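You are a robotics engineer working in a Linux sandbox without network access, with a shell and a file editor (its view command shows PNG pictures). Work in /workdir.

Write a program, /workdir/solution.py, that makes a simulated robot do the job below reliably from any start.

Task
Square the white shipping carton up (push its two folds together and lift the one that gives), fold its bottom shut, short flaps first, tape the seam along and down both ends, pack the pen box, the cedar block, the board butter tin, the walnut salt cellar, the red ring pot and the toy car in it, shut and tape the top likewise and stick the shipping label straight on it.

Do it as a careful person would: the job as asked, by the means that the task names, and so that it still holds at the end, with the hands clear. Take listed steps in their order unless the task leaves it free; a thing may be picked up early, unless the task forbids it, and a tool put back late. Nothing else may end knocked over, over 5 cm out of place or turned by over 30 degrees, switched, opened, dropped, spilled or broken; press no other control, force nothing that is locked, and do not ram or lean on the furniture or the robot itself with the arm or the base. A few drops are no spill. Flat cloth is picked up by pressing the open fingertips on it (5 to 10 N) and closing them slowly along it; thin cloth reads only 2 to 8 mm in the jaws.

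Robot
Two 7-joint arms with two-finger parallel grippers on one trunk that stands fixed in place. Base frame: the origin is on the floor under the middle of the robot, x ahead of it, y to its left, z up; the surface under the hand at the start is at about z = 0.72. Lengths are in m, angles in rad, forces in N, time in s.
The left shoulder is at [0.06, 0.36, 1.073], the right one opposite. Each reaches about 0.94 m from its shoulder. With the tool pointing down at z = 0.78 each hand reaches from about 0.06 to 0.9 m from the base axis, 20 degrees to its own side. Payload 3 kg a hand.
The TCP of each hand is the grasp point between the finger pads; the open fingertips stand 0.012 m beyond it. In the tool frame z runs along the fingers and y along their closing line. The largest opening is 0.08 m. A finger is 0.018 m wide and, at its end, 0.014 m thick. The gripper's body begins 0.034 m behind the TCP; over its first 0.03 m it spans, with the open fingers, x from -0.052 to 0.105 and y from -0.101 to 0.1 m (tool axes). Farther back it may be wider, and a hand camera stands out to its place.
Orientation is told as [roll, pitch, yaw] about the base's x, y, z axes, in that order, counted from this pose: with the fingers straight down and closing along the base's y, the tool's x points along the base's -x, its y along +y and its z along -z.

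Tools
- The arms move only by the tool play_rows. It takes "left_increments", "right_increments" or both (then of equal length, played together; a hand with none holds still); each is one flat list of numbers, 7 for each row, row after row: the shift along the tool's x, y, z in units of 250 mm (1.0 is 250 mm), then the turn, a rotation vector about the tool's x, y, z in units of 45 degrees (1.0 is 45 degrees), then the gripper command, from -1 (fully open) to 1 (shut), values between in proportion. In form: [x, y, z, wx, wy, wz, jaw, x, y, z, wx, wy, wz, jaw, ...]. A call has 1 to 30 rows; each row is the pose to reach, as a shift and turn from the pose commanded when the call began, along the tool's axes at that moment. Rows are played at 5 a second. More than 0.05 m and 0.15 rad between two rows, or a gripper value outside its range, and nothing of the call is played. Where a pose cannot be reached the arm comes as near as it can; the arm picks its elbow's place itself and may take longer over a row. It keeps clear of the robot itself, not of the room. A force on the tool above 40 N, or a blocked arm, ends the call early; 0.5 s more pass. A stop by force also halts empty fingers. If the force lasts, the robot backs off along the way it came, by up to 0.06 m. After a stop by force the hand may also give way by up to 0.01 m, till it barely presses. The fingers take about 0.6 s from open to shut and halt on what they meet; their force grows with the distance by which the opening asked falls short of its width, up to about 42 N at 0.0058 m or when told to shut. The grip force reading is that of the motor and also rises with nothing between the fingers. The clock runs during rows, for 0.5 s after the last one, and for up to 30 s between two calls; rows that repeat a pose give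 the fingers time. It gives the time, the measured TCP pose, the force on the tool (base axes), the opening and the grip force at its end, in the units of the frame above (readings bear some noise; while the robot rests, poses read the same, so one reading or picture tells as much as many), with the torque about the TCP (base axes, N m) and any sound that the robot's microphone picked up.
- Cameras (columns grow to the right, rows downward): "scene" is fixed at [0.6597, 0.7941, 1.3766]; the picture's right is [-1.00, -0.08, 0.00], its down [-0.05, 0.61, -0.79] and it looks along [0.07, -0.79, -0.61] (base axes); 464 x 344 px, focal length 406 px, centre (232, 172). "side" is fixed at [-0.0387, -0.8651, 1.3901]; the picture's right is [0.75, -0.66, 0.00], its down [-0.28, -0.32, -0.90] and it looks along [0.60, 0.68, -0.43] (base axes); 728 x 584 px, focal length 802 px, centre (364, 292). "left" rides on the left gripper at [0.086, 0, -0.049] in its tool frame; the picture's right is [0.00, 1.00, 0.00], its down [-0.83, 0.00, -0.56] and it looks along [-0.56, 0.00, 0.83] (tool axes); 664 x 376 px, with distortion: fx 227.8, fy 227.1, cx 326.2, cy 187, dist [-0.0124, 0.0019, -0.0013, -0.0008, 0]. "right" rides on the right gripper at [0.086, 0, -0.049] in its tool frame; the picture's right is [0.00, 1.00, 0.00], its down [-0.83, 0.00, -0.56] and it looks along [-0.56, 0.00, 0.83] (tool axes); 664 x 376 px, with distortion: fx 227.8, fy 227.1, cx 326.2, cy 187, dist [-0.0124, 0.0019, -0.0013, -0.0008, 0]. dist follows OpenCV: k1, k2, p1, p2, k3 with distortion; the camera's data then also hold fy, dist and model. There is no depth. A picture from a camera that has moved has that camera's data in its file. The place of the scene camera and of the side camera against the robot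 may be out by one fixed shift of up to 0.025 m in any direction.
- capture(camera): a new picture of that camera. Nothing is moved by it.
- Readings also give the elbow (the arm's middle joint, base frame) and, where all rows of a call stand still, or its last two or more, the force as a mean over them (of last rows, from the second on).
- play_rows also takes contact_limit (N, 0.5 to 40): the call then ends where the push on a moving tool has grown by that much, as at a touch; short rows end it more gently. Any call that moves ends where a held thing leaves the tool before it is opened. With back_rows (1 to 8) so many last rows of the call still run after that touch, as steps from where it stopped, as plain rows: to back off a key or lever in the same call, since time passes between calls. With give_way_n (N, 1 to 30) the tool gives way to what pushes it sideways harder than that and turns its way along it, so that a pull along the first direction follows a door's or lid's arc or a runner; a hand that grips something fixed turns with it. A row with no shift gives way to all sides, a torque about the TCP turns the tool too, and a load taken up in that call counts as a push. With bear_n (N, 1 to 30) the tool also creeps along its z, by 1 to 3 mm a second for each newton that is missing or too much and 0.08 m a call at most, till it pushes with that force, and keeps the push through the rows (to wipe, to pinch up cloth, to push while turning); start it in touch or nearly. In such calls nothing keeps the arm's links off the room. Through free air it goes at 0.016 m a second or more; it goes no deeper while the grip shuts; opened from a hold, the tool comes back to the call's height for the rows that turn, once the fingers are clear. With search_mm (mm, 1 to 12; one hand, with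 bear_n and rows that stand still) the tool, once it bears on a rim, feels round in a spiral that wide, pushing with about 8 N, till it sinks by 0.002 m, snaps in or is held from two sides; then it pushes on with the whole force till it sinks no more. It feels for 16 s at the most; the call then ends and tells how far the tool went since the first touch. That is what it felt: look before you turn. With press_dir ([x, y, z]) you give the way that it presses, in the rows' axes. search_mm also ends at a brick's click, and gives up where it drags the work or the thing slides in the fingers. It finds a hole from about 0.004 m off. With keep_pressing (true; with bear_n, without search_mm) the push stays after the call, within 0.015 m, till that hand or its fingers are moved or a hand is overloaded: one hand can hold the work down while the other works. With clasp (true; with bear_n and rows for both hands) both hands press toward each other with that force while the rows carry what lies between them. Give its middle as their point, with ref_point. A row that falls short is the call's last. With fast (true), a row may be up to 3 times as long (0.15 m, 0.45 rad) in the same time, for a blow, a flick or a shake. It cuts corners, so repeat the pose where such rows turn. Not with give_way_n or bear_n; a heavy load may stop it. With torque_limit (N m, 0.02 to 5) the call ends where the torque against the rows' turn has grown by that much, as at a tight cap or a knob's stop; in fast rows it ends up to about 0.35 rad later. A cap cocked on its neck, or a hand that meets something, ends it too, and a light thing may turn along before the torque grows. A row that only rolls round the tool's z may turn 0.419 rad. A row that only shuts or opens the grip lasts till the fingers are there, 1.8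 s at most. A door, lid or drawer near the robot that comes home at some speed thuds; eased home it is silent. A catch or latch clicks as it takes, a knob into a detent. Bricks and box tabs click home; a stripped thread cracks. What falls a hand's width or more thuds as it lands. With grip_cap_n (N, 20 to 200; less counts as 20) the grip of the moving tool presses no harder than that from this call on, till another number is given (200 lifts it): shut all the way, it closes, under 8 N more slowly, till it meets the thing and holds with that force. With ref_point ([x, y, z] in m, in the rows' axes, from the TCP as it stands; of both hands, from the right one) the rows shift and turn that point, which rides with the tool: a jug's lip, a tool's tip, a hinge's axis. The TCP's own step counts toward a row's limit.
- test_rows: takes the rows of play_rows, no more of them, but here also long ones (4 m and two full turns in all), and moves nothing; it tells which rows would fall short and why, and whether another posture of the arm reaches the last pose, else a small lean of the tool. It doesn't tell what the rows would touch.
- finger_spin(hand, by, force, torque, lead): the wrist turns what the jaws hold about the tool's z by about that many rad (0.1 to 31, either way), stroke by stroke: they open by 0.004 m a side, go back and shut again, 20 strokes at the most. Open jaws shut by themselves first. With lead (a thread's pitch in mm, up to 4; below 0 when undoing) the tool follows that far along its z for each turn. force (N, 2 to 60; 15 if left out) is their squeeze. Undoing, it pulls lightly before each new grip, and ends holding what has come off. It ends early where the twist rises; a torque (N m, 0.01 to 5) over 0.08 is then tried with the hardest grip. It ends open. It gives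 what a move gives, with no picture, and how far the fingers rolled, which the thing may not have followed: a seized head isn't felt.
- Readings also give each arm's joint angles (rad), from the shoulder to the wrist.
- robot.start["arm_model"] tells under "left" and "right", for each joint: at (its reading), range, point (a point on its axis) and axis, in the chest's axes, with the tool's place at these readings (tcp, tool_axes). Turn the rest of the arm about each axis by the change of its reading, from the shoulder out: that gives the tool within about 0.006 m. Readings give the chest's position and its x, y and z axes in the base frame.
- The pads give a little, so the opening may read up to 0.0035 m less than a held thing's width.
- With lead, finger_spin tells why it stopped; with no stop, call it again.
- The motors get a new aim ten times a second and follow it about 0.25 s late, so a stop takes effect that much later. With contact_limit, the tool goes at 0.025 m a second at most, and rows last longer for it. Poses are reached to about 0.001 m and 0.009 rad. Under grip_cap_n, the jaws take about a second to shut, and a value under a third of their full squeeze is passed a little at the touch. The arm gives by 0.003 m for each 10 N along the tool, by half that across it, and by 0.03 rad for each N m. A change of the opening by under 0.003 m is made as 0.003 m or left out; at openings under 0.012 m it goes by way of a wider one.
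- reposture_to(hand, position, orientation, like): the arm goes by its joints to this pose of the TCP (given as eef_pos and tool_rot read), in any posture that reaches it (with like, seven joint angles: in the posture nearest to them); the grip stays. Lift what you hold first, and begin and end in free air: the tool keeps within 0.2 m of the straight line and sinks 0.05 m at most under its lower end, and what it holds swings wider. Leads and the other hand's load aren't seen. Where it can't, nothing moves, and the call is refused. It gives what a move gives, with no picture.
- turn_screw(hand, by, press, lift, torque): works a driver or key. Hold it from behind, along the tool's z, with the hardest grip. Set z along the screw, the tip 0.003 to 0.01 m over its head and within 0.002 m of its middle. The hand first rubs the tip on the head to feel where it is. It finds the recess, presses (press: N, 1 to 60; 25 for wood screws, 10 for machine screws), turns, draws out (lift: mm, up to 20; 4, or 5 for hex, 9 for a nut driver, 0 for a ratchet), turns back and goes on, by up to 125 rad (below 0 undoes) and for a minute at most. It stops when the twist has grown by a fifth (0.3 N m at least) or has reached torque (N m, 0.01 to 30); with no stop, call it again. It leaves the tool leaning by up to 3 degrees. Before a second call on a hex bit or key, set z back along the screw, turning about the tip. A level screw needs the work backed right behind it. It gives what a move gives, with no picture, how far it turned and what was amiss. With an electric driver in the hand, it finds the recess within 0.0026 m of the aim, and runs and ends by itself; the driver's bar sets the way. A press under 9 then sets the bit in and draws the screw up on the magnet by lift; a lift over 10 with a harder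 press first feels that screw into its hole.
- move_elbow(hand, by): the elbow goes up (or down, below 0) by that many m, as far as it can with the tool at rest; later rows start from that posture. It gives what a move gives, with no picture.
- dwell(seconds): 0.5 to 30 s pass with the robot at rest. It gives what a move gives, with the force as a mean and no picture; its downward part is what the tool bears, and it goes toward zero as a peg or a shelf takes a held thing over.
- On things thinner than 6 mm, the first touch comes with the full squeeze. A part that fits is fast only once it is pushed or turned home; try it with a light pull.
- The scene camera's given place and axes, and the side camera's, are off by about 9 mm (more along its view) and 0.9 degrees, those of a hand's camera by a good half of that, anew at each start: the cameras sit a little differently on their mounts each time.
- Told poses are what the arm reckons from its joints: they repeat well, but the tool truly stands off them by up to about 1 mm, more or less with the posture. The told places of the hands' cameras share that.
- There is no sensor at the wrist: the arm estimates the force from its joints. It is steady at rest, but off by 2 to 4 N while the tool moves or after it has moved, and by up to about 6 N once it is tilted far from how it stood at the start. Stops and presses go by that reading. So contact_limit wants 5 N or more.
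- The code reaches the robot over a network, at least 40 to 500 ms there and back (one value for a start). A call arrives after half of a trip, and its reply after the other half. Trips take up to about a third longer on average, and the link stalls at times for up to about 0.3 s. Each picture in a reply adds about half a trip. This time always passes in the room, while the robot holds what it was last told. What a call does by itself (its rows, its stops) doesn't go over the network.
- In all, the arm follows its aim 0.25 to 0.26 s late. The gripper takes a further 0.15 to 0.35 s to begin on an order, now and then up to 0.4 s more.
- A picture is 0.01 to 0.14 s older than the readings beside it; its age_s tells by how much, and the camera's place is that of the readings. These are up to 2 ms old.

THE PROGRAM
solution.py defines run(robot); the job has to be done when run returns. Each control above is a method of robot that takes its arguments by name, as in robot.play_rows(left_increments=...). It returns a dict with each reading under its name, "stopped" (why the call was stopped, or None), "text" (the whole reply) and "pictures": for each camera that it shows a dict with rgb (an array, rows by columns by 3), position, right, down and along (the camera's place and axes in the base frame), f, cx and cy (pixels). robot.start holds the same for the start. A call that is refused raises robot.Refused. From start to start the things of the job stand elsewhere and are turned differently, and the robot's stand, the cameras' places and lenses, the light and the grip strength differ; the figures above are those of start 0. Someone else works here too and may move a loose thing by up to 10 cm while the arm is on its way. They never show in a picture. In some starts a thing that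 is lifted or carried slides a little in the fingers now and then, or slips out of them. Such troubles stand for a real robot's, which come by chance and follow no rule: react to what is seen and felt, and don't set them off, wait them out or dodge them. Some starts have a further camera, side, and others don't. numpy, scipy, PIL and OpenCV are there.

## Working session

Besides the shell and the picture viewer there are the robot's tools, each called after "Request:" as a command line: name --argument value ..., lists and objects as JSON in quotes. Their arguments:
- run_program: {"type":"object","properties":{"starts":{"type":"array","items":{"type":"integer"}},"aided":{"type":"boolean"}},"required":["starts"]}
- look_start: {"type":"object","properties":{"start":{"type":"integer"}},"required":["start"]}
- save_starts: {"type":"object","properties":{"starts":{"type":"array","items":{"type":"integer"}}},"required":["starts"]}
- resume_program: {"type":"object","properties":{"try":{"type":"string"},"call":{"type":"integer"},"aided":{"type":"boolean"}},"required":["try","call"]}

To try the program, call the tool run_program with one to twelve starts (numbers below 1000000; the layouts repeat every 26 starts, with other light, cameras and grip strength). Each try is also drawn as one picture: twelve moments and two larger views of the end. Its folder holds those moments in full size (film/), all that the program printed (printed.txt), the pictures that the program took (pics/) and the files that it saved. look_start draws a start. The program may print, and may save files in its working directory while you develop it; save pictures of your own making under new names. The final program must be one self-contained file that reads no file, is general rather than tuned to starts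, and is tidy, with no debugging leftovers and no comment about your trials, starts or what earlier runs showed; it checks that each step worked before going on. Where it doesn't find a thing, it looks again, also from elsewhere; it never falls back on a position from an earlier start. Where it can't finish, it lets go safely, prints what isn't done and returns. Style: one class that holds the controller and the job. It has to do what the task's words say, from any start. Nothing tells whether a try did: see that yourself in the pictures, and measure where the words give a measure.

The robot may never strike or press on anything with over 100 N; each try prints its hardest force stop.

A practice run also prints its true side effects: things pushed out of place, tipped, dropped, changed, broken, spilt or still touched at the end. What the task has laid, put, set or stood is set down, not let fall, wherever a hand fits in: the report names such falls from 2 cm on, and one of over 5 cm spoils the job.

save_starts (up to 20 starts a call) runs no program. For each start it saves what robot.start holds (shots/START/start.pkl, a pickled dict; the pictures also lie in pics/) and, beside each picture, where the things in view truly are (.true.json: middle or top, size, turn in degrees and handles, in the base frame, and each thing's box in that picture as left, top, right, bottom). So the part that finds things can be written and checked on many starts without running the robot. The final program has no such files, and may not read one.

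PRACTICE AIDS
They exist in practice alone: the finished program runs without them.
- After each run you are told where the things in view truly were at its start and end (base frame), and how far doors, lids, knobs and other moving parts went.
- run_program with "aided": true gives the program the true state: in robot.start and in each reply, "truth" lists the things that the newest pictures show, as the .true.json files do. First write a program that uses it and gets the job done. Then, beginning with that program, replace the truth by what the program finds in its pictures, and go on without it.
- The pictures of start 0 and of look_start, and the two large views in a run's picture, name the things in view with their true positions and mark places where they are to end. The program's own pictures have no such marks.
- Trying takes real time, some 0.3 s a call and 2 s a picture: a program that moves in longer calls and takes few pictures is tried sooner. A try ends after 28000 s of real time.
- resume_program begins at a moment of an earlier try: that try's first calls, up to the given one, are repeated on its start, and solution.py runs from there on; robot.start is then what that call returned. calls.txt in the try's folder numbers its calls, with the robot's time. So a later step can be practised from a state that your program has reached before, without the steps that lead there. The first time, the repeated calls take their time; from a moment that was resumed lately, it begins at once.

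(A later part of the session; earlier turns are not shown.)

```bash
cd /workdir; ls; wc -l src/*; cat build.py
```

```text
__pycache__
build.py
dev
mk.sh
mont.py
pics
runs
shots
solution.py
src
start0
v
  145 src/aid.py
  157 src/p0_head.py
  114 src/p1_motion.py
   48 src/p2_vision.py
  304 src/p2z_fit.py
   94 src/p3_job.py
   86 src/p4_job.py
   92 src/p5_job.py
   95 src/p6_job.py
   11 src/p6z_dev.py
   90 src/p7_job.py
 1236 total
#!/usr/bin/env python3
"""build.py [--final] [-r RUN FIRST] [-l LAST]"""
import sys, glob, base64, pickle
a = sys.argv[1:]
src = "".join(open(f).read() for f in sorted(glob.glob("/workdir/src/p[0-8]*.py")))
if "--final" in a:
    src += open("/workdir/src/p9_run.py").read()
else:
    state = first = last = None
    if "-r" in a:
        run, first = a[a.index("-r") + 1:a.index("-r") + 3]
        d = glob.glob(f"/workdir/runs/{int(run):03d}_*")[0]
        src_state = a[a.index("-s") + 1] if "-s" in a else first
        f = (glob.glob(f"{d}/**/state_{src_state}.pkl", recursive=True) or glob.glob(f"{d}/**/state_end.pkl", recursive=True))[0]
        raw = open(f, "rb").read(); state = base64.b64encode(raw).decode()
        print("resume", d.split("/")[-1], "call", pickle.loads(raw)["calls"])
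    if "-l" in a: last = a[a.index("-l") + 1]
    src += open("/workdir/src/aid.py").read() + f"\nSTATE, FIRST, LAST, WATCH = {state!r}, {first!r}, {last!r}, {(a[a.index('-w') + 1].split(',') if '-w' in a else [])!r}\n"
    src += f"CODE = {(a[a.index('-c') + 1] if '-c' in a else '')!r}\n"
compile(src, "solution.py", "exec")
open("/workdir/solution.py", "w").write(src)
```

```bash
cd /workdir; cat src/p0_head.py src/p1_motion.py
```

```text
"""Erect a flat shipping carton, tape its bottom, pack six goods, tape its top and label it.

Poses are 4 x 4 matrices in the base frame; lengths are in metres and angles in degrees.
A box frame lies on the table under the box's middle, with x along the seam.
"""
import itertools
import math
from collections import namedtuple
from types import SimpleNamespace

import cv2
import numpy as np
from scipy.optimize import least_squares
from scipy.spatial.transform import Rotation

X, Y, Z = np.eye(3)
DOWN = np.diag([-1.0, 1.0, -1.0])
HANDS = ("left", "right")
SIDE = {"left": 1, "right": -1}
TABLE = 0.72
SHOULDER = np.array([0.06, 0.36])  # the left one
FINGERTIP = 0.012  # beyond the TCP

# The carton: hinge lines from its middle, flap length and board thickness.
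HALF_LENGTH, HALF_WIDTH = 0.122, 0.087
LONG_HINGE, SHORT_HINGE, FLAP, BOARD = 0.051, 0.047, 0.086, 0.0035
FLAPS = [(0, -1), (1, 0), (0, 1), (-1, 0)]  # each is named by the way from the box's middle to its wall

# Where the box stands while it is shut and taped (x, y, heading): the gun's whole path is in reach there.
WORKPLACE = (0.67, -0.078, -11)
LABEL_PLACE = (0.67, 0.0, 4)  # there the box leaves room for the hand at the label feeder

FLOOR = 0.0075  # of the upright box, above the table
BOARD_TOP = 0.015  # of the order board

# The goods in packing order. Width between the jaws, height and height of the grasp; the row across the box and the
# offset from the jaws toward that row's wall; then places along the seam: where the jaws set it down and where they
# get behind it, each with the hand's lean, and where it is pushed to.
Good = namedtuple("Good", "width height grasp row offset down behind goal")
GOODS = {
    "toy car": Good(0.041, 0.032, 0.02, 1, 0.006, (-0.027, -14), (0.016, -2), -0.094),
    "red ring pot": Good(0.042, 0.032, 0.022, -1, 0.002, (-0.027, -14), (0.016, -2), -0.092),
    "board butter tin": Good(0.054, 0.026, 0.025, 1, 0.004, (0.019, 1), (-0.03, -16), 0.089),
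    "walnut salt cellar": Good(0.055, 0.035, 0.03, -1, 0.004, (0.019, 2), (-0.03, -16), 0.088),
    "cedar block": Good(0.042, 0.022, 0.02, 1, 0.008, (-0.022, -7), (0.018, 0), -0.048),
    "pen box": Good(0.04, 0.024, 0.026, -1, -0.026, (0.008, -4), None, 0.008),
}

# Arm postures from which the two-handed moves stay clear of the joint limits.
POSTURES = {
    "ready": {"left": [0.2, 0.1, 0.1, 2.0, 0.0, 1.0, 0.3], "right": [0.2, 0.1, 0.1, 2.0, 0.0, 1.0, 0.3]},
    "hold flap": {"left": [0.66, 1.0, 0.32, 1.81, -2.25, 1.33, -0.44]},
    "clasp": {"left": [-0.1, 0.9, 0.5, 1.67, 1.2, 0.8, 0.2], "right": [-0.1, 0.8, 0.1, 1.7, 1.3, 1.2, 0.1]},
    "turn over": {"left": [0.1, 1.0, 0.2, 1.1, 1.0, 1.4, -2.1], "right": [-0.4, 0.4, 0.4, 2.2, 1.5, 0.9, -2.5]},
    "label": {"right": [-0.88, 0.89, 1.0, 1.85, -2.53, 0.47, 0.33]},
}

# Where the left hand looks at the flat carton from: target x and y, azimuth, slant, distance. The right mirrors it.
CALIBRATION_VIEWS = [(0.74, 0.16, 180, 32, 0.33), (0.74, 0.06, 135, 50, 0.37), (0.70, 0.06, 90, 42, 0.35),
                     (0.68, 0.16, 135, 15, 0.34)]

# Colours as ranges of logarithms against the carton's white: lightness, red over green, green over blue.
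TONES = {
    "red": [(-1.9, -0.15), (0.6, 1.7), (-0.1, 0.4)], "tape": [(-1.55, -0.05), (0.23, 0.6), (0.25, 0.9)],
    "green": [(-1.9, -0.45), (-0.7, -0.03), (0.0, 0.45)], "blue": [(-1.6, 0.1), (-0.7, -0.04), (-0.9, -0.16)],
    "yellow": [(-1.2, 0.4), (-0.02, 0.38), (0.5, 2.0)], "cedar": [(-1.35, 0.0), (0.32, 0.72), (0.03, 0.42)],
    "walnut": [(-1.8, -0.8), (0.15, 0.45), (0.05, 0.4)], "maple": [(-0.5, 0.4), (0.03, 0.25), (0.17, 0.39)],
    "paper": [(-0.5, 0.5), (-0.11, 0.11), (-0.13, 0.13)], "black": [(-1.9, -0.65), (-0.17, 0.07), (-0.22, 0.06)],
}

# The solids by which a thing is known, from the lowest: colour, length, width (0 if round), middle, bottom and top.
SOLIDS = {
    "pen box": [("green", 0.148, 0.037, 0, 0, 0, 0.025)],
    "cedar block": [("cedar", 0.023, 0.041, 0.0235, 0, 0, 0.022), ("cedar", 0.023, 0.041, -0.0235, 0, 0, 0.022)],
    "board butter tin": [("yellow", 0.047, 0, 0, 0, 0.026, 0.026)],
    "walnut salt cellar": [("walnut", 0.051, 0, 0, 0, 0, 0.024), ("maple", 0.0545, 0, 0, 0, 0.024, 0.033)],
    "red ring pot": [("red", 0.04, 0, 0, 0, 0.004, 0.028)],
    "toy car": [("blue", 0.082, 0.025, 0, 0, 0.014, 0.018), ("blue", 0.041, 0.025, -0.0085, 0, 0.018, 0.032)],
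    "tape gun": [("red", 0.129, 0.018, -0.0545, 0, 0.015, 0.042), ("tape", 0.108, 0, 0.072, 0.0265, 0.012, 0.054),
                 ("red", 0.0735, 0, 0.071, 0.0265, 0.053, 0.053)],
    "shipping label": [("black", 0.12, 0.118, 0, 0.026, 0, 0.074), ("paper", 0.076, 0.115, 0, 0, 0.0755, 0.0755)],
}


class Trouble(Exception):
    """A step did not work."""


def unit(v):
    v = np.asarray(v, float)
    return v / np.linalg.norm(v)


def sin(deg):
    return np.sin(np.radians(deg))


def cos(deg):
    return np.cos(np.radians(deg))


def turn(axis, deg):
    return Rotation.from_rotvec(unit(axis) * math.radians(deg)).as_matrix()


def frame(p=(0, 0, 0), R=np.eye(3)):
    T = np.eye(4)
    T[:3, :3], T[:3, 3] = R, p
    return T


def on_table(x, y, yaw):
    return frame([x, y, TABLE], turn(Z, yaw))


def heading(T):
    return math.degrees(math.atan2(T[1, 0], T[0, 0]))


def wrap(deg, period=360):
    return (deg + period / 2) % period - period / 2


def shifted(T, d):
    return frame(T[:3, 3] + d, T[:3, :3])


def raised(T, h):
    return shifted(T, h * Z)


def apply(T, points):
    return np.asarray(points, float) @ T[:3, :3].T + T[:3, 3]


def aim(z, x):
    """The tool axes with the fingers along z and the camera toward x."""
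    z = unit(z)
    y = unit(np.cross(z, x))
    return np.column_stack([np.cross(y, z), y, z])


def blend(A, B, t):
    w = Rotation.from_matrix(A[:3, :3].T @ B[:3, :3]).as_rotvec()
    return frame(A[:3, 3] + t * (B[:3, 3] - A[:3, 3]), A[:3, :3] @ Rotation.from_rotvec(w * t).as_matrix())


def apart(A, B):
    """Distance and angle between two poses."""
    angle = Rotation.from_matrix(A[:3, :3].T @ B[:3, :3]).magnitude()
    return np.linalg.norm(A[:3, 3] - B[:3, 3]), math.degrees(angle)


HAND_CAMERA = frame([0.086, 0, -0.049], np.column_stack([Y, -unit([0.83, 0, 0.56]), unit([-0.56, 0, 0.83])]))
PARKED = {"left": frame([0.52, 0.28, 1.06], DOWN), "right": frame([0.52, -0.40, 1.06], DOWN)}


class CartonPacker:
    """The controller of both arms and the packing job."""
    taped = False

    def __init__(self, robot):
        self.robot = robot
        self.readings = dict(robot.start)
        self.aimed = {hand: self.pose(hand) for hand in HANDS}
        self.opening = {hand: 0.08 for hand in HANDS}
        self.sounds = []
        self.correction = {hand: np.eye(4) for hand in HANDS}
        self.white = {}

    # ------------------------------------------------------------------ motion

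    def call(self, control, **arguments):
        try:
            reply = getattr(self.robot, control)(**arguments)
        except self.robot.Refused as refusal:
            raise Trouble(f"{control} was refused: {refusal}") from refusal
        self.readings.update(reply)
        self.sounds += [line for line in reply["text"].splitlines() if line.startswith("heard")]
        return reply

    def pose(self, hand):
        R = Rotation.from_euler("xyz", self.readings[hand + "_tool_rot"]).as_matrix() @ DOWN
        return frame(self.readings[hand + "_eef_pos"], R)

    def force(self, hand):
        return np.array(self.readings[hand + "_wrist_force"])

    def gap(self, hand):
        return self.readings[hand + "_finger_gap"]

    def play(self, rows, **options):
        """Play rows of (pose, opening) for each hand. Returns why they ended early, or None."""
        count = len(next(iter(rows.values())))
        for first in range(0, count, 30):
            arguments = {}
            for hand, path in rows.items():
                start, numbers = np.linalg.inv(self.aimed[hand]), []
                for T, opening in path[first:first + 30]:
                    step = start @ T
                    numbers += [*(step[:3, 3] / 0.25), *(Rotation.from_matrix(step[:3, :3]).as_rotvec() * 4 / math.pi),
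                                np.clip(1 - opening / 0.04, -1, 1)]
                    self.aimed[hand], self.opening[hand] = T, opening
                arguments[hand + "_increments"] = [float(n) for n in numbers]
            stop = self.call("play_rows", **arguments, **options)["stopped"]
            for hand in rows:
                distance, angle = apart(self.aimed[hand], self.pose(hand))
                if stop or distance > 0.006 + 0.0007 * np.linalg.norm(self.force(hand)) or angle > 9:
                    self.aimed[hand] = self.pose(hand)
                    stop = stop or f"the {hand} hand fell short by {distance:.3f} m and {angle:.0f} degrees"
            if stop:
                return stop
        return None

    def attempt(self, left=None, right=None, pace=0.045, twist=8.0, **options):
        """Take the hands in step through waypoints: each a pose, or a pose with the opening to have there."""
        ways = {hand: way if isinstance(way, list) else [way]
                for hand, way in zip(HANDS, (left, right)) if way is not None}
        rows = {hand: [(self.aimed[hand], self.opening[hand])] for hand in ways}
        for leg in range(max(map(len, ways.values()))):
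            goals, count = {}, 1
            for hand, way in ways.items():
                goal = way[min(leg, len(way) - 1)]
                goals[hand] = goal if isinstance(goal, tuple) else (goal, rows[hand][-1][1])
                distance, angle = apart(rows[hand][-1][0], goals[hand][0])
                count = max(count, math.ceil(distance / pace), math.ceil(angle / twist))
            for hand, (T, opening) in goals.items():
                T0, opening0 = rows[hand][-1]
                rows[hand] += [(blend(T0, T, t), opening0 + t * (opening - opening0))
                               for t in np.arange(1, count + 1) / count]
        return self.play({hand: path[1:] for hand, path in rows.items()}, **options)

    def move(self, left=None, right=None, **options):
        stop = self.attempt(left, right, **options)
        if stop:
            raise Trouble(stop)

    def travel(self, left=None, right=None, **options):
        """A move that begins in free air, where the hands stand just as they were told."""
        for hand, way in zip(HANDS, (left, right)):
            distance, angle = apart(self.aimed[hand], self.pose(hand))
            if way is not None and (distance > 0.003 or angle > 2.5):
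                self.aimed[hand] = self.pose(hand)
        self.move(left, right, **options)

    def grip(self, hand, opening, **options):
        self.play({hand: [(self.aimed[hand], opening)] * 2}, **options)
        return self.gap(hand)

    def reposture(self, hand, T, posture):
        angles = Rotation.from_matrix(T[:3, :3] @ DOWN).as_euler("xyz")
        stop = self.call("reposture_to", hand=hand, position=T[:3, 3].tolist(), orientation=angles.tolist(),
                         like=POSTURES[posture][hand])["stopped"]
        self.aimed[hand] = self.pose(hand) if stop else T
        if stop:
            raise Trouble(stop)

    def rise(self, *hands, height=1.05):
        self.travel(**{hand: raised(self.aimed[hand], max(0.0, height - self.aimed[hand][2, 3])) for hand in hands})

    def park(self, *hands):
        """Straight up, then out of the other hand's way with open jaws."""
        self.travel(**{hand: [raised(self.aimed[hand], max(0.0, 1.05 - self.aimed[hand][2, 3])), (PARKED[hand], 0.08)]
                       for hand in hands})

    def reset(self, *hands):
        """Park the hands with their arms in the usual posture."""
        for hand in hands:
            self.rise(hand)
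            self.reposture(hand, PARKED[hand], "ready")
```

```bash
cd /workdir; cat src/p2_vision.py src/p2z_fit.py
```

```text
    # ------------------------------------------------------------------ cameras

    def make_view(self, hand, picture):
        """An undistorted picture with its camera's pose, as told and as corrected."""
        K = np.array([[picture["f"], 0, picture["cx"]], [0, picture.get("fy", picture["f"]), picture["cy"]], [0, 0, 1]])
        rgb = np.ascontiguousarray(picture["rgb"], np.uint8)
        maps = cv2.initUndistortRectifyMap(K, np.array(picture.get("dist", [0] * 5), float), None, K,
                                           rgb.shape[1::-1], cv2.CV_32FC1)
        axes = np.column_stack([picture["right"], picture["down"], picture["along"]])
        told = frame(picture["position"], Rotation.from_matrix(axes).as_matrix())
        rgb = cv2.remap(rgb, *maps, cv2.INTER_CUBIC, borderMode=cv2.BORDER_REPLICATE)
        r, g, b = np.log(rgb.astype(np.float32) + 12).transpose(2, 0, 1)
        return SimpleNamespace(rgb=rgb, tones=np.dstack([(r + g + b) / 3, r - g, g - b]), slopes={}, K=K, hand=hand,
                               told=told, pose=told @ self.correction[hand], clear=self.clear_part(K, rgb.shape[:2]))

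    @staticmethod
    def clear_part(K, shape):
        """1 where neither the open fingers nor the border spoil a hand camera's picture."""
        clear = np.pad(np.ones((shape[0] - 8, shape[1] - 8), np.float32), 4)
        for side in (1, -1):
            corners = [[x, side * y, z] for z, wide, thick in ((0.016, 0.014, 0.059), (-0.03, 0.02, 0.072))
                       for x in (-wide, wide) for y in (0.035, thick)]
            local = apply(np.linalg.inv(HAND_CAMERA), corners)
            cv2.fillConvexPoly(clear, cv2.convexHull(((local / local[:, 2:]) @ K.T)[:, :2].astype(np.int32)), 0)
        return clear

    def capture(self, hand):
        return self.make_view(hand, self.call("capture", camera=hand)["pictures"][hand])

    def look(self, *hands):
        """Let the hands come to rest and take a picture with each."""
        self.play({hand: [(self.aimed[hand], self.opening[hand])] for hand in hands})
        return [self.capture(hand) for hand in hands]

    @staticmethod
    def viewpoint(target, azimuth, slant, distance):
        """The tool pose whose camera looks at the target from that azimuth and slant from the vertical."""
        out = turn(Z, azimuth) @ X
        along, right = -(out * sin(slant) + Z * cos(slant)), np.cross(out, Z)
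        camera = frame(np.asarray(target) - distance * along, np.column_stack([right, np.cross(along, right), along]))
        return camera @ np.linalg.inv(HAND_CAMERA)

    def view_box(self):
        target = self.box[:3, 3] + Z * (self.deck - 0.01)
        self.rise(*HANDS)
        self.travel(**{hand: (self.viewpoint(target, 122 * SIDE[hand], 48, 0.38), 0.08) for hand in HANDS})
        return self.look(*HANDS)

    # ------------------------------------------------------------------ fitting outlines to pictures
    # An outline is a function of parameters (x, y, heading, ...) and of the camera's place. It gives points on a
    # thing's edges, the edges' directions, the directions into their faces and which points are in sight.

    @staticmethod
    def project(view, points):
        local = (points - view.pose[:3, 3]) @ view.pose[:3, :3]
        return (local / np.maximum(local[..., 2:], 1e-3)) @ view.K.T[:, :2]

    @staticmethod
    def sample(image, pixels):
        """The image at these pixels, zero outside it."""
        flat = pixels.reshape(-1, 2).astype(np.float32)
        flat = np.pad(flat, ((0, -len(flat) % 4096), (0, 0))).reshape(-1, 4096, 2)
        values = cv2.remap(image, flat[..., 0], flat[..., 1], cv2.INTER_LINEAR)
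        return values.reshape(-1, *image.shape[2:])[:pixels.size // 2].reshape(pixels.shape[:-1] + image.shape[2:])

    @staticmethod
    def slopes(view, blur):
        """Gradients of brightness and of two colour contrasts, across and down the picture."""
        if blur not in view.slopes:
            tones = cv2.GaussianBlur(view.tones @ np.float32([[1, 0, 0], [0, 1.5, 1.5], [0, 1.5, 0]]), (0, 0), blur)
            view.slopes[blur] = [cv2.Sobel(tones, -1, dx, 1 - dx) * view.clear[..., None] * (0.3 + 0.25 * blur) / 2
                                 for dx in (1, 0)]
        return view.slopes[blur]

    def normals(self, view, points, along, inward):
        """Pixels of edge points, and the edges' outward normals in the picture."""
        pixels = self.project(view, points)
        normal = (self.project(view, points + 0.001 * along) - pixels)[..., ::-1] * [1, -1]
        normal /= np.linalg.norm(normal, axis=-1, keepdims=True) + 1e-9
        inside = np.sum((self.project(view, points + 0.001 * inward) - pixels) * normal, -1, keepdims=True)
        return pixels, np.where(inside > 0, -normal, normal)

    def contrast(self, view, blur, pixels, normal):
        """How plain an edge with that normal is at these pixels; one that is brighter inside counts more."""
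        gx, gy = (self.sample(slope, pixels) for slope in self.slopes(view, blur))
        across = gx * normal[..., :1] + gy * normal[..., 1:]
        along = gx * normal[..., 1:] - gy * normal[..., :1]
        across[..., 0] *= np.where(across[..., 0] > 0, 0.6, 1)
        return np.maximum(np.linalg.norm(across, axis=-1) - np.linalg.norm(along, axis=-1), 0)

    def in_sight(self, view, outline, p):
        points, along, inward, visible = outline(p, view.pose[:3, 3])
        index = np.flatnonzero(visible & (self.sample(view.clear, self.project(view, points)) > 0.99))
        return index, points[index], along[index], inward[index]

    def search(self, views, outline, p, shift, swing, step=0.004):
        """The best of all shifts and turns of an outline on the table, as parameters."""
        moves = np.array(list(itertools.product(np.arange(-shift, shift + step / 2, step), repeat=2)))
        turns = np.arange(-swing, swing + 1, 2.0)
        scores, middle = np.zeros((len(turns), len(moves))), np.r_[p[:2], 0]
        for view in views:
            edges = self.in_sight(view, outline, p)[1:]
            points, along, inward = (part[::1 + len(part) // 130] for part in edges)
            for k, angle in enumerate(turns):
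                R = turn(Z, angle)
                turned = (points - middle) @ R.T + middle
                normal = self.normals(view, turned, along @ R.T, inward @ R.T)[1]
                pixels = self.project(view, turned + np.pad(moves, ((0, 0), (0, 1)))[:, None]).astype(np.float32)
                scores[k] += np.tanh(self.contrast(view, 1.8, pixels, normal.astype(np.float32)) / 0.12).sum(1)
        k, m = np.unravel_index(scores.argmax(), scores.shape)
        return np.r_[p[:2] + moves[m], p[2] + turns[k], p[3:]]

    def scan(self, views, outline, p, index, values):
        """The parameters with the best of these values in one place."""
        def score(value):
            total = 0
            for view in views:
                edges = self.in_sight(view, outline, np.r_[p[:index], value, p[index + 1:]])[1:]
                total += np.sum(np.tanh(self.contrast(view, 1.2, *self.normals(view, *edges)) / 0.12) - 0.35)
            return total

        return np.r_[p[:index], max(values, key=score), p[index + 1:]]

    def snap(self, view, outline, p, reach):
        """For each edge point in sight: the nearest plain edge in the picture, its normal and a weight."""
        index, *edges = self.in_sight(view, outline, p)
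        pixels, normal = self.normals(view, *edges)
        steps = np.arange(-reach, reach + 0.1, 0.25)
        probes = (pixels[:, None, None] + steps[:, None, None] * normal[:, None, None]
                  + np.array([-2.0, 0, 2])[:, None] * (normal[:, None, None, ::-1] * [1, -1]))
        strength = self.contrast(view, 0.8, probes, normal[:, None, None]).mean(2)
        best = (strength * (1 - 0.5 * (steps / reach) ** 2)).argmax(1)
        weight = np.tanh(strength[np.arange(len(best)), best] / 0.1) * (np.abs(steps[best]) < reach - 0.2)
        return index, pixels + steps[best, None] * normal, normal, weight

    def misses(self, view, outline, p, snapped):
        index, targets, normal, weight = snapped
        return weight * np.sum((self.project(view, outline(p, view.pose[:3, 3])[0][index]) - targets) * normal, 1)

    def refine(self, views, outline, p, slack, reaches=(4, 3, 2, 2)):
        """Pull an outline onto the pictures' edges. Returns its parameters and the share of it that was seen."""
        for reach in reaches:
            snapped, start = [self.snap(view, outline, p, reach) for view in views], p
            p = least_squares(lambda q: np.concatenate([self.misses(view, outline, q, edges) for view, edges
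                                                        in zip(views, snapped)] + [(q - start) / slack]),
                              p, loss="soft_l1", f_scale=0.4, x_scale=slack, max_nfev=8).x
        return p, np.mean([self.share_seen(view, outline, p, edges) for view, edges in zip(views, snapped)])

    def share_seen(self, view, outline, p, snapped):
        weight = snapped[3]
        return np.sum((weight > 0.4) & (np.abs(self.misses(view, outline, p, snapped)) < weight)) / max(len(weight), 20)

    # ------------------------------------------------------------------ seeing the carton

    @staticmethod
    def carton_outline(T, shear, upper, lower, eye):
        """The edges of the carton's twelve panels; the flap angles follow the order of FLAPS."""
        side = 0.085 * np.array([cos(shear), sin(shear), 0])
        corners = [-0.12 * X - side, 0.12 * X - side, 0.12 * X + side, -0.12 * X + side]
        panels, drawn = [], []
        for k in range(4):
            span, hinge = corners[(k + 1) % 4] - corners[k], (SHORT_HINGE if k % 2 else LONG_HINGE) * Z
            way = unit(span)
            out = np.array([way[1], -way[0], 0])
            start = corners[k] + out * BOARD / 2
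            panels.append([start - hinge, span, 2 * hinge])
            drawn.append([lower > 25, upper[k] > 25, abs(shear - 90) < 70 or k % 2 == 0, abs(shear - 90) < 70 or k % 2 == 1])
            for up, angle in ((1, upper[k]), (-1, lower)):
                panels.append([start + up * hinge + 0.003 * way, span - 0.006 * way,
                               FLAP * (up * Z * cos(angle) - out * sin(angle))])
                drawn.append([False, True, True, True])
        origin, a, b = (np.array(panels) @ T[:3, :3].T).transpose(1, 0, 2)
        origin = origin + T[:3, 3]
        normal = np.cross(a, b)
        normal /= np.linalg.norm(normal, axis=1, keepdims=True)
        height = np.sum((eye - origin) * normal, 1)
        face = origin + normal * np.sign(height)[:, None] * BOARD / 2
        long, short = np.linspace(0.06, 0.94, 12), np.linspace(0.12, 0.88, 6)
        s = np.r_[long, long, 0 * short, 0 * short + 1]
        t = np.r_[0 * long, 0 * long + 1, short, short]
        edge = np.repeat(range(4), [12, 12, 6, 6])
        points = (face[:, None] + s[:, None] * a[:, None] + t[:, None] * b[:, None]).reshape(-1, 3)
        along = np.stack([a, a, b, b], 1)[:, edge].reshape(-1, 3)
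        inward = np.stack([b, -b, a, -a], 1)[:, edge].reshape(-1, 3)
        rays = points - eye
        with np.errstate(divide="ignore", invalid="ignore"):
            depth = -height / (rays @ normal.T)
            hits = eye + depth[..., None] * rays[:, None] - origin
        hidden = (depth > 0) & (depth < 0.999) & (np.repeat(range(12), len(s))[:, None] != np.arange(12))
        for axis in (a, b):
            hidden &= np.abs(np.sum(hits * axis, 2) / np.sum(axis * axis, 1) - 0.5) < 0.53
        facing = np.abs(height) > 0.12 * np.linalg.norm(eye - origin, axis=1)
        visible = (np.array(drawn)[:, edge] & facing[:, None]).ravel() & ~hidden.any(1)
        return points, along, inward, visible

    def lying_outline(self, p, eye):
        """The carton on its lowest wall: that wall's middle and heading, and how far the tube is open."""
        middle = [0, -0.085 * cos(p[3]), BOARD + 0.085 * sin(p[3])]
        T = on_table(*p[:3]) @ frame(middle, np.column_stack([-Y, Z, -X]))
        return self.carton_outline(T, p[3], [0] * 4, 0, eye)

    def standing_outline(self, p, eye):
        """The standing box: its middle and heading, its corner angle and its four upper flaps."""
        T = raised(on_table(*p[:3]), self.deck - LONG_HINGE)
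        return self.carton_outline(T, p[3], p[4:], 0 if self.deck > 0.15 else 90, eye)

    def fit_carton(self, views, outline, p, angles, slack):
        """Fit the carton near where it is expected, else anywhere around; angles lists the values to try."""
        for shift, swing, step in ((0.024, 6, 0.004), (0.12, 30, 0.006)):
            q = self.search(views, outline, p, shift, swing, step)
            for _ in range(2):
                q = self.refine(views, outline, q, np.r_[slack[:3], np.full(len(p) - 3, 0.5)], (5, 4))[0]
                for index, values in angles.items():
                    q = self.scan(views, outline, q, index, values)
            q, share = self.refine(views, outline, q, slack)
            self.dbg2(q, share)
            if share > 0.45:
                return q
        raise Trouble("the carton cannot be seen")

    def see_tube(self, views, angles):
        p = np.r_[self.tube[:2, 3], heading(self.tube), self.shear]
        p = self.fit_carton(views, self.lying_outline, p, {3: angles}, np.array([0.01, 0.01, 3, 5]))
        self.tube, self.shear = on_table(*p[:3]), p[3]

    def see_box(self, views):
        p = np.r_[self.box[:2, 3], heading(self.box), 90, [self.flaps[flap] for flap in FLAPS]]
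        angles = {3: np.arange(80, 101, 2), **{index: np.arange(-12, 100, 3) for index in (4, 6, 5, 7)}}
        if self.taped:
            p = self.fit_carton(views, lambda q, eye: self.standing_outline(np.r_[q, [90] * 5], eye), p[:3], {},
                                np.array([0.01, 0.01, 3]))
        else:
            p = self.fit_carton(views, self.standing_outline, p, angles, np.array([0.01, 0.01, 3] + [5] * 5))
            self.shear, self.flaps = p[3], dict(zip(FLAPS, p[4:]))
        self.box = on_table(*p[:3])

    def find_box(self):
        self.see_box(self.view_box())

    def calibrate(self):
        """Look at the flat carton from several sides and fit its place and the cameras' mounts to all views."""
        views = []
        self.rise(*HANDS, height=1.0)
        for x, y, azimuth, slant, distance in CALIBRATION_VIEWS:
            self.travel(**{hand: self.viewpoint([x, side * y - 0.11, TABLE], side * azimuth, slant, distance)
                           for hand, side in SIDE.items()})
            views += self.look(*HANDS)
        self.fit_mounts(views)

    def fit_mounts(self, views):
        def mount(q):
            for hand, offset in zip(HANDS, q[4:].reshape(2, 6)):
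                self.correction[hand] = frame(offset[:3], Rotation.from_rotvec(offset[3:]).as_matrix())
            for view in views:
                view.pose = view.told @ self.correction[view.hand]

        def misses(q):
            mount(q)
            return np.concatenate([self.misses(view, outline, q[:4], edges) for view, edges in zip(views, snapped)]
                                  + [50 * q[4:]])

        outline = self.lying_outline
        p = self.search(views[2:4], outline, np.array([0.72, -0.04, 0, 2]), 0.12, 24, 0.006)
        snapped = [self.snap(view, outline, self.refine([view], outline, self.search([view], outline, p, 0.015, 2, 0.003),
                                                        [0.01, 0.01, 3, 0.1])[0], 4) for view in views]
        q = np.r_[p, np.zeros(12)]
        for reach in (4, 3, 2, 2):
            q = least_squares(misses, q, loss="cauchy", f_scale=0.5, x_scale=[0.01, 0.01, 1, 1] + [0.01] * 12,
                              max_nfev=8).x
            mount(q)
            snapped = [self.snap(view, outline, q[:4], reach) for view in views]
        self.tube, self.shear = on_table(*q[:3]), q[3]
        card = apply(self.tube, list(itertools.product(np.linspace(-0.12, 0.12, 9), np.linspace(-0.27, 0.1, 13), [0.008])))
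        for hand in HANDS:
            self.white[hand] = np.median(np.concatenate([
                self.sample(view.tones, pixels)[self.sample(view.clear, pixels) > 0.99]
                for view in views if view.hand == hand for pixels in [self.project(view, card)]]), 0)
        return [self.share_seen(view, outline, q[:4], edges) for view, edges in zip(views, snapped)]

    # ------------------------------------------------------------------ seeing things by their colours

    @staticmethod
    def likeness(tones, colour):
        low, high = np.transpose(TONES[colour])
        inside = np.minimum(tones - low, high - tones) / [0.3, 0.07, 0.09]
        return np.prod(np.clip(0.5 + inside, 0, 1), -1).astype(np.float32)

    def paint(self, view, solids, T, level, step, size):
        """One mask for each solid of a thing at T, as the camera sees it cast on a level plane."""
        eye, canvas = view.pose[:3, 3], np.zeros((2 * size + 1,) * 2, np.uint8)
        for k, (_, length, width, u, v, low, high) in enumerate(solids):
            rim = ([(a * length / 2, b * width / 2) for a in (1, -1) for b in (1, -1)] if width
                   else [(cos(a) * length / 2, sin(a) * length / 2) for a in range(0, 360, 15)])
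            rays = apply(T, [[u + a, v + b, z] for a, b in rim for z in (low, high)]) - eye
            cast = (eye + rays * (level - eye[2]) / rays[:, 2:] - T[:3, 3])[:, 1::-1] / step + size
            cv2.fillConvexPoly(canvas, cv2.convexHull(np.round(cast * 16).astype(np.int32)), k + 1, cv2.LINE_8, 4)
        return [(canvas == k + 1).astype(np.float32) for k in range(len(solids))]

    def match(self, view, solids, T, reach, turns, step):
        """The shift and turn of a thing from T at which its colours fit the picture best, and how well they do."""
        level = T[2, 3] + np.mean([solid[5:] for solid in solids])
        size = int((max(math.hypot(abs(u) + length / 2, abs(v) + (width or length) / 2) + high - low
                        for _, length, width, u, v, low, high in solids) + 0.012) / step)
        steps = int(reach / step)
        grid = np.mgrid[-size - steps:size + steps + 1, -size - steps:size + steps + 1].transpose(1, 2, 0) * step
        pixels = self.project(view, np.dstack([T[:2, 3] + grid, np.full(grid.shape[:2], level)]))
        tones, clear = self.sample(view.tones, pixels) - self.white[view.hand], self.sample(view.clear, pixels)
        colours = {solid[0] for solid in solids}
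        likeness = {colour: clear * self.likeness(tones, colour) for colour in colours}
        best = (-1, T)
        for angle in turns:
            turned = frame(T[:3, 3], turn(Z, angle) @ T[:3, :3])
            masks, score = self.paint(view, solids, turned, level, step, size), 0
            for colour in colours:
                mask = sum(mask for mask, solid in zip(masks, solids) if solid[0] == colour)
                core, halo = (cv2.GaussianBlur(mask, (0, 0), blur / step) for blur in (0.0015, 0.006))
                kernel = core - 0.7 * halo
                score = score + cv2.matchTemplate(likeness[colour], kernel / (np.sum(kernel * mask) + 1), cv2.TM_CCORR)
            i, j = np.unravel_index(score.argmax(), score.shape)
            if score[i, j] / len(colours) > best[0]:
                best = (score[i, j] / len(colours), shifted(turned, step * np.array([i - steps, j - steps, 0])))
        return best

    def spot(self, view, name, near, reach, swing):
        """How well a thing is seen within reach and swing of a pose, and its pose."""
        solids = SOLIDS[name]
        swing *= any(width or u for _, _, width, u, *_ in solids)
        T = self.match(view, solids, near, reach, np.arange(-swing, swing + 1, 10), 0.003)[1]
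        T = self.match(view, solids, T, 0.02, np.arange(-8, 9, 4) if swing else [0], 0.0015)[1]
        return self.match(view, solids, T, 0.004, np.arange(-3, 3.1, 0.75) if swing else [0], 0.0007)

    def locate(self, hand, name, area, lookouts, hover):
        """Find a thing from one of the lookouts, then from its hover pose until two looks agree."""
        for lookout in lookouts:
            self.travel(**{hand: (lookout, 0.08)})
            score, T = self.spot(self.look(hand)[0], name, area, 0.24, 180)
            for _ in range(4):
                if score < 0.4:
                    break
                self.travel(**{hand: hover(T)})
                before = T
                score, T = self.spot(self.look(hand)[0], name, before, 0.13, 180)
                self.dbg(name, score, T)
                if score >= 0.4 and np.linalg.norm(T[:3, 3] - before[:3, 3]) < 0.015:
                    return T
        raise Trouble(f"the {name} cannot be found")

    def find_gun(self):
        self.rise("right")
        lookouts = [frame([0.70, -0.45, 1.0], DOWN), frame([0.62, -0.36, 1.08], DOWN), self.viewpoint([0.76, -0.46, TABLE], -110, 35, 0.36)]
        self.gun = self.locate("right", "tape gun", on_table(0.75, -0.45, 0), lookouts,
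                               lambda T: T @ frame([-0.01, 0, 0.21], DOWN))
```

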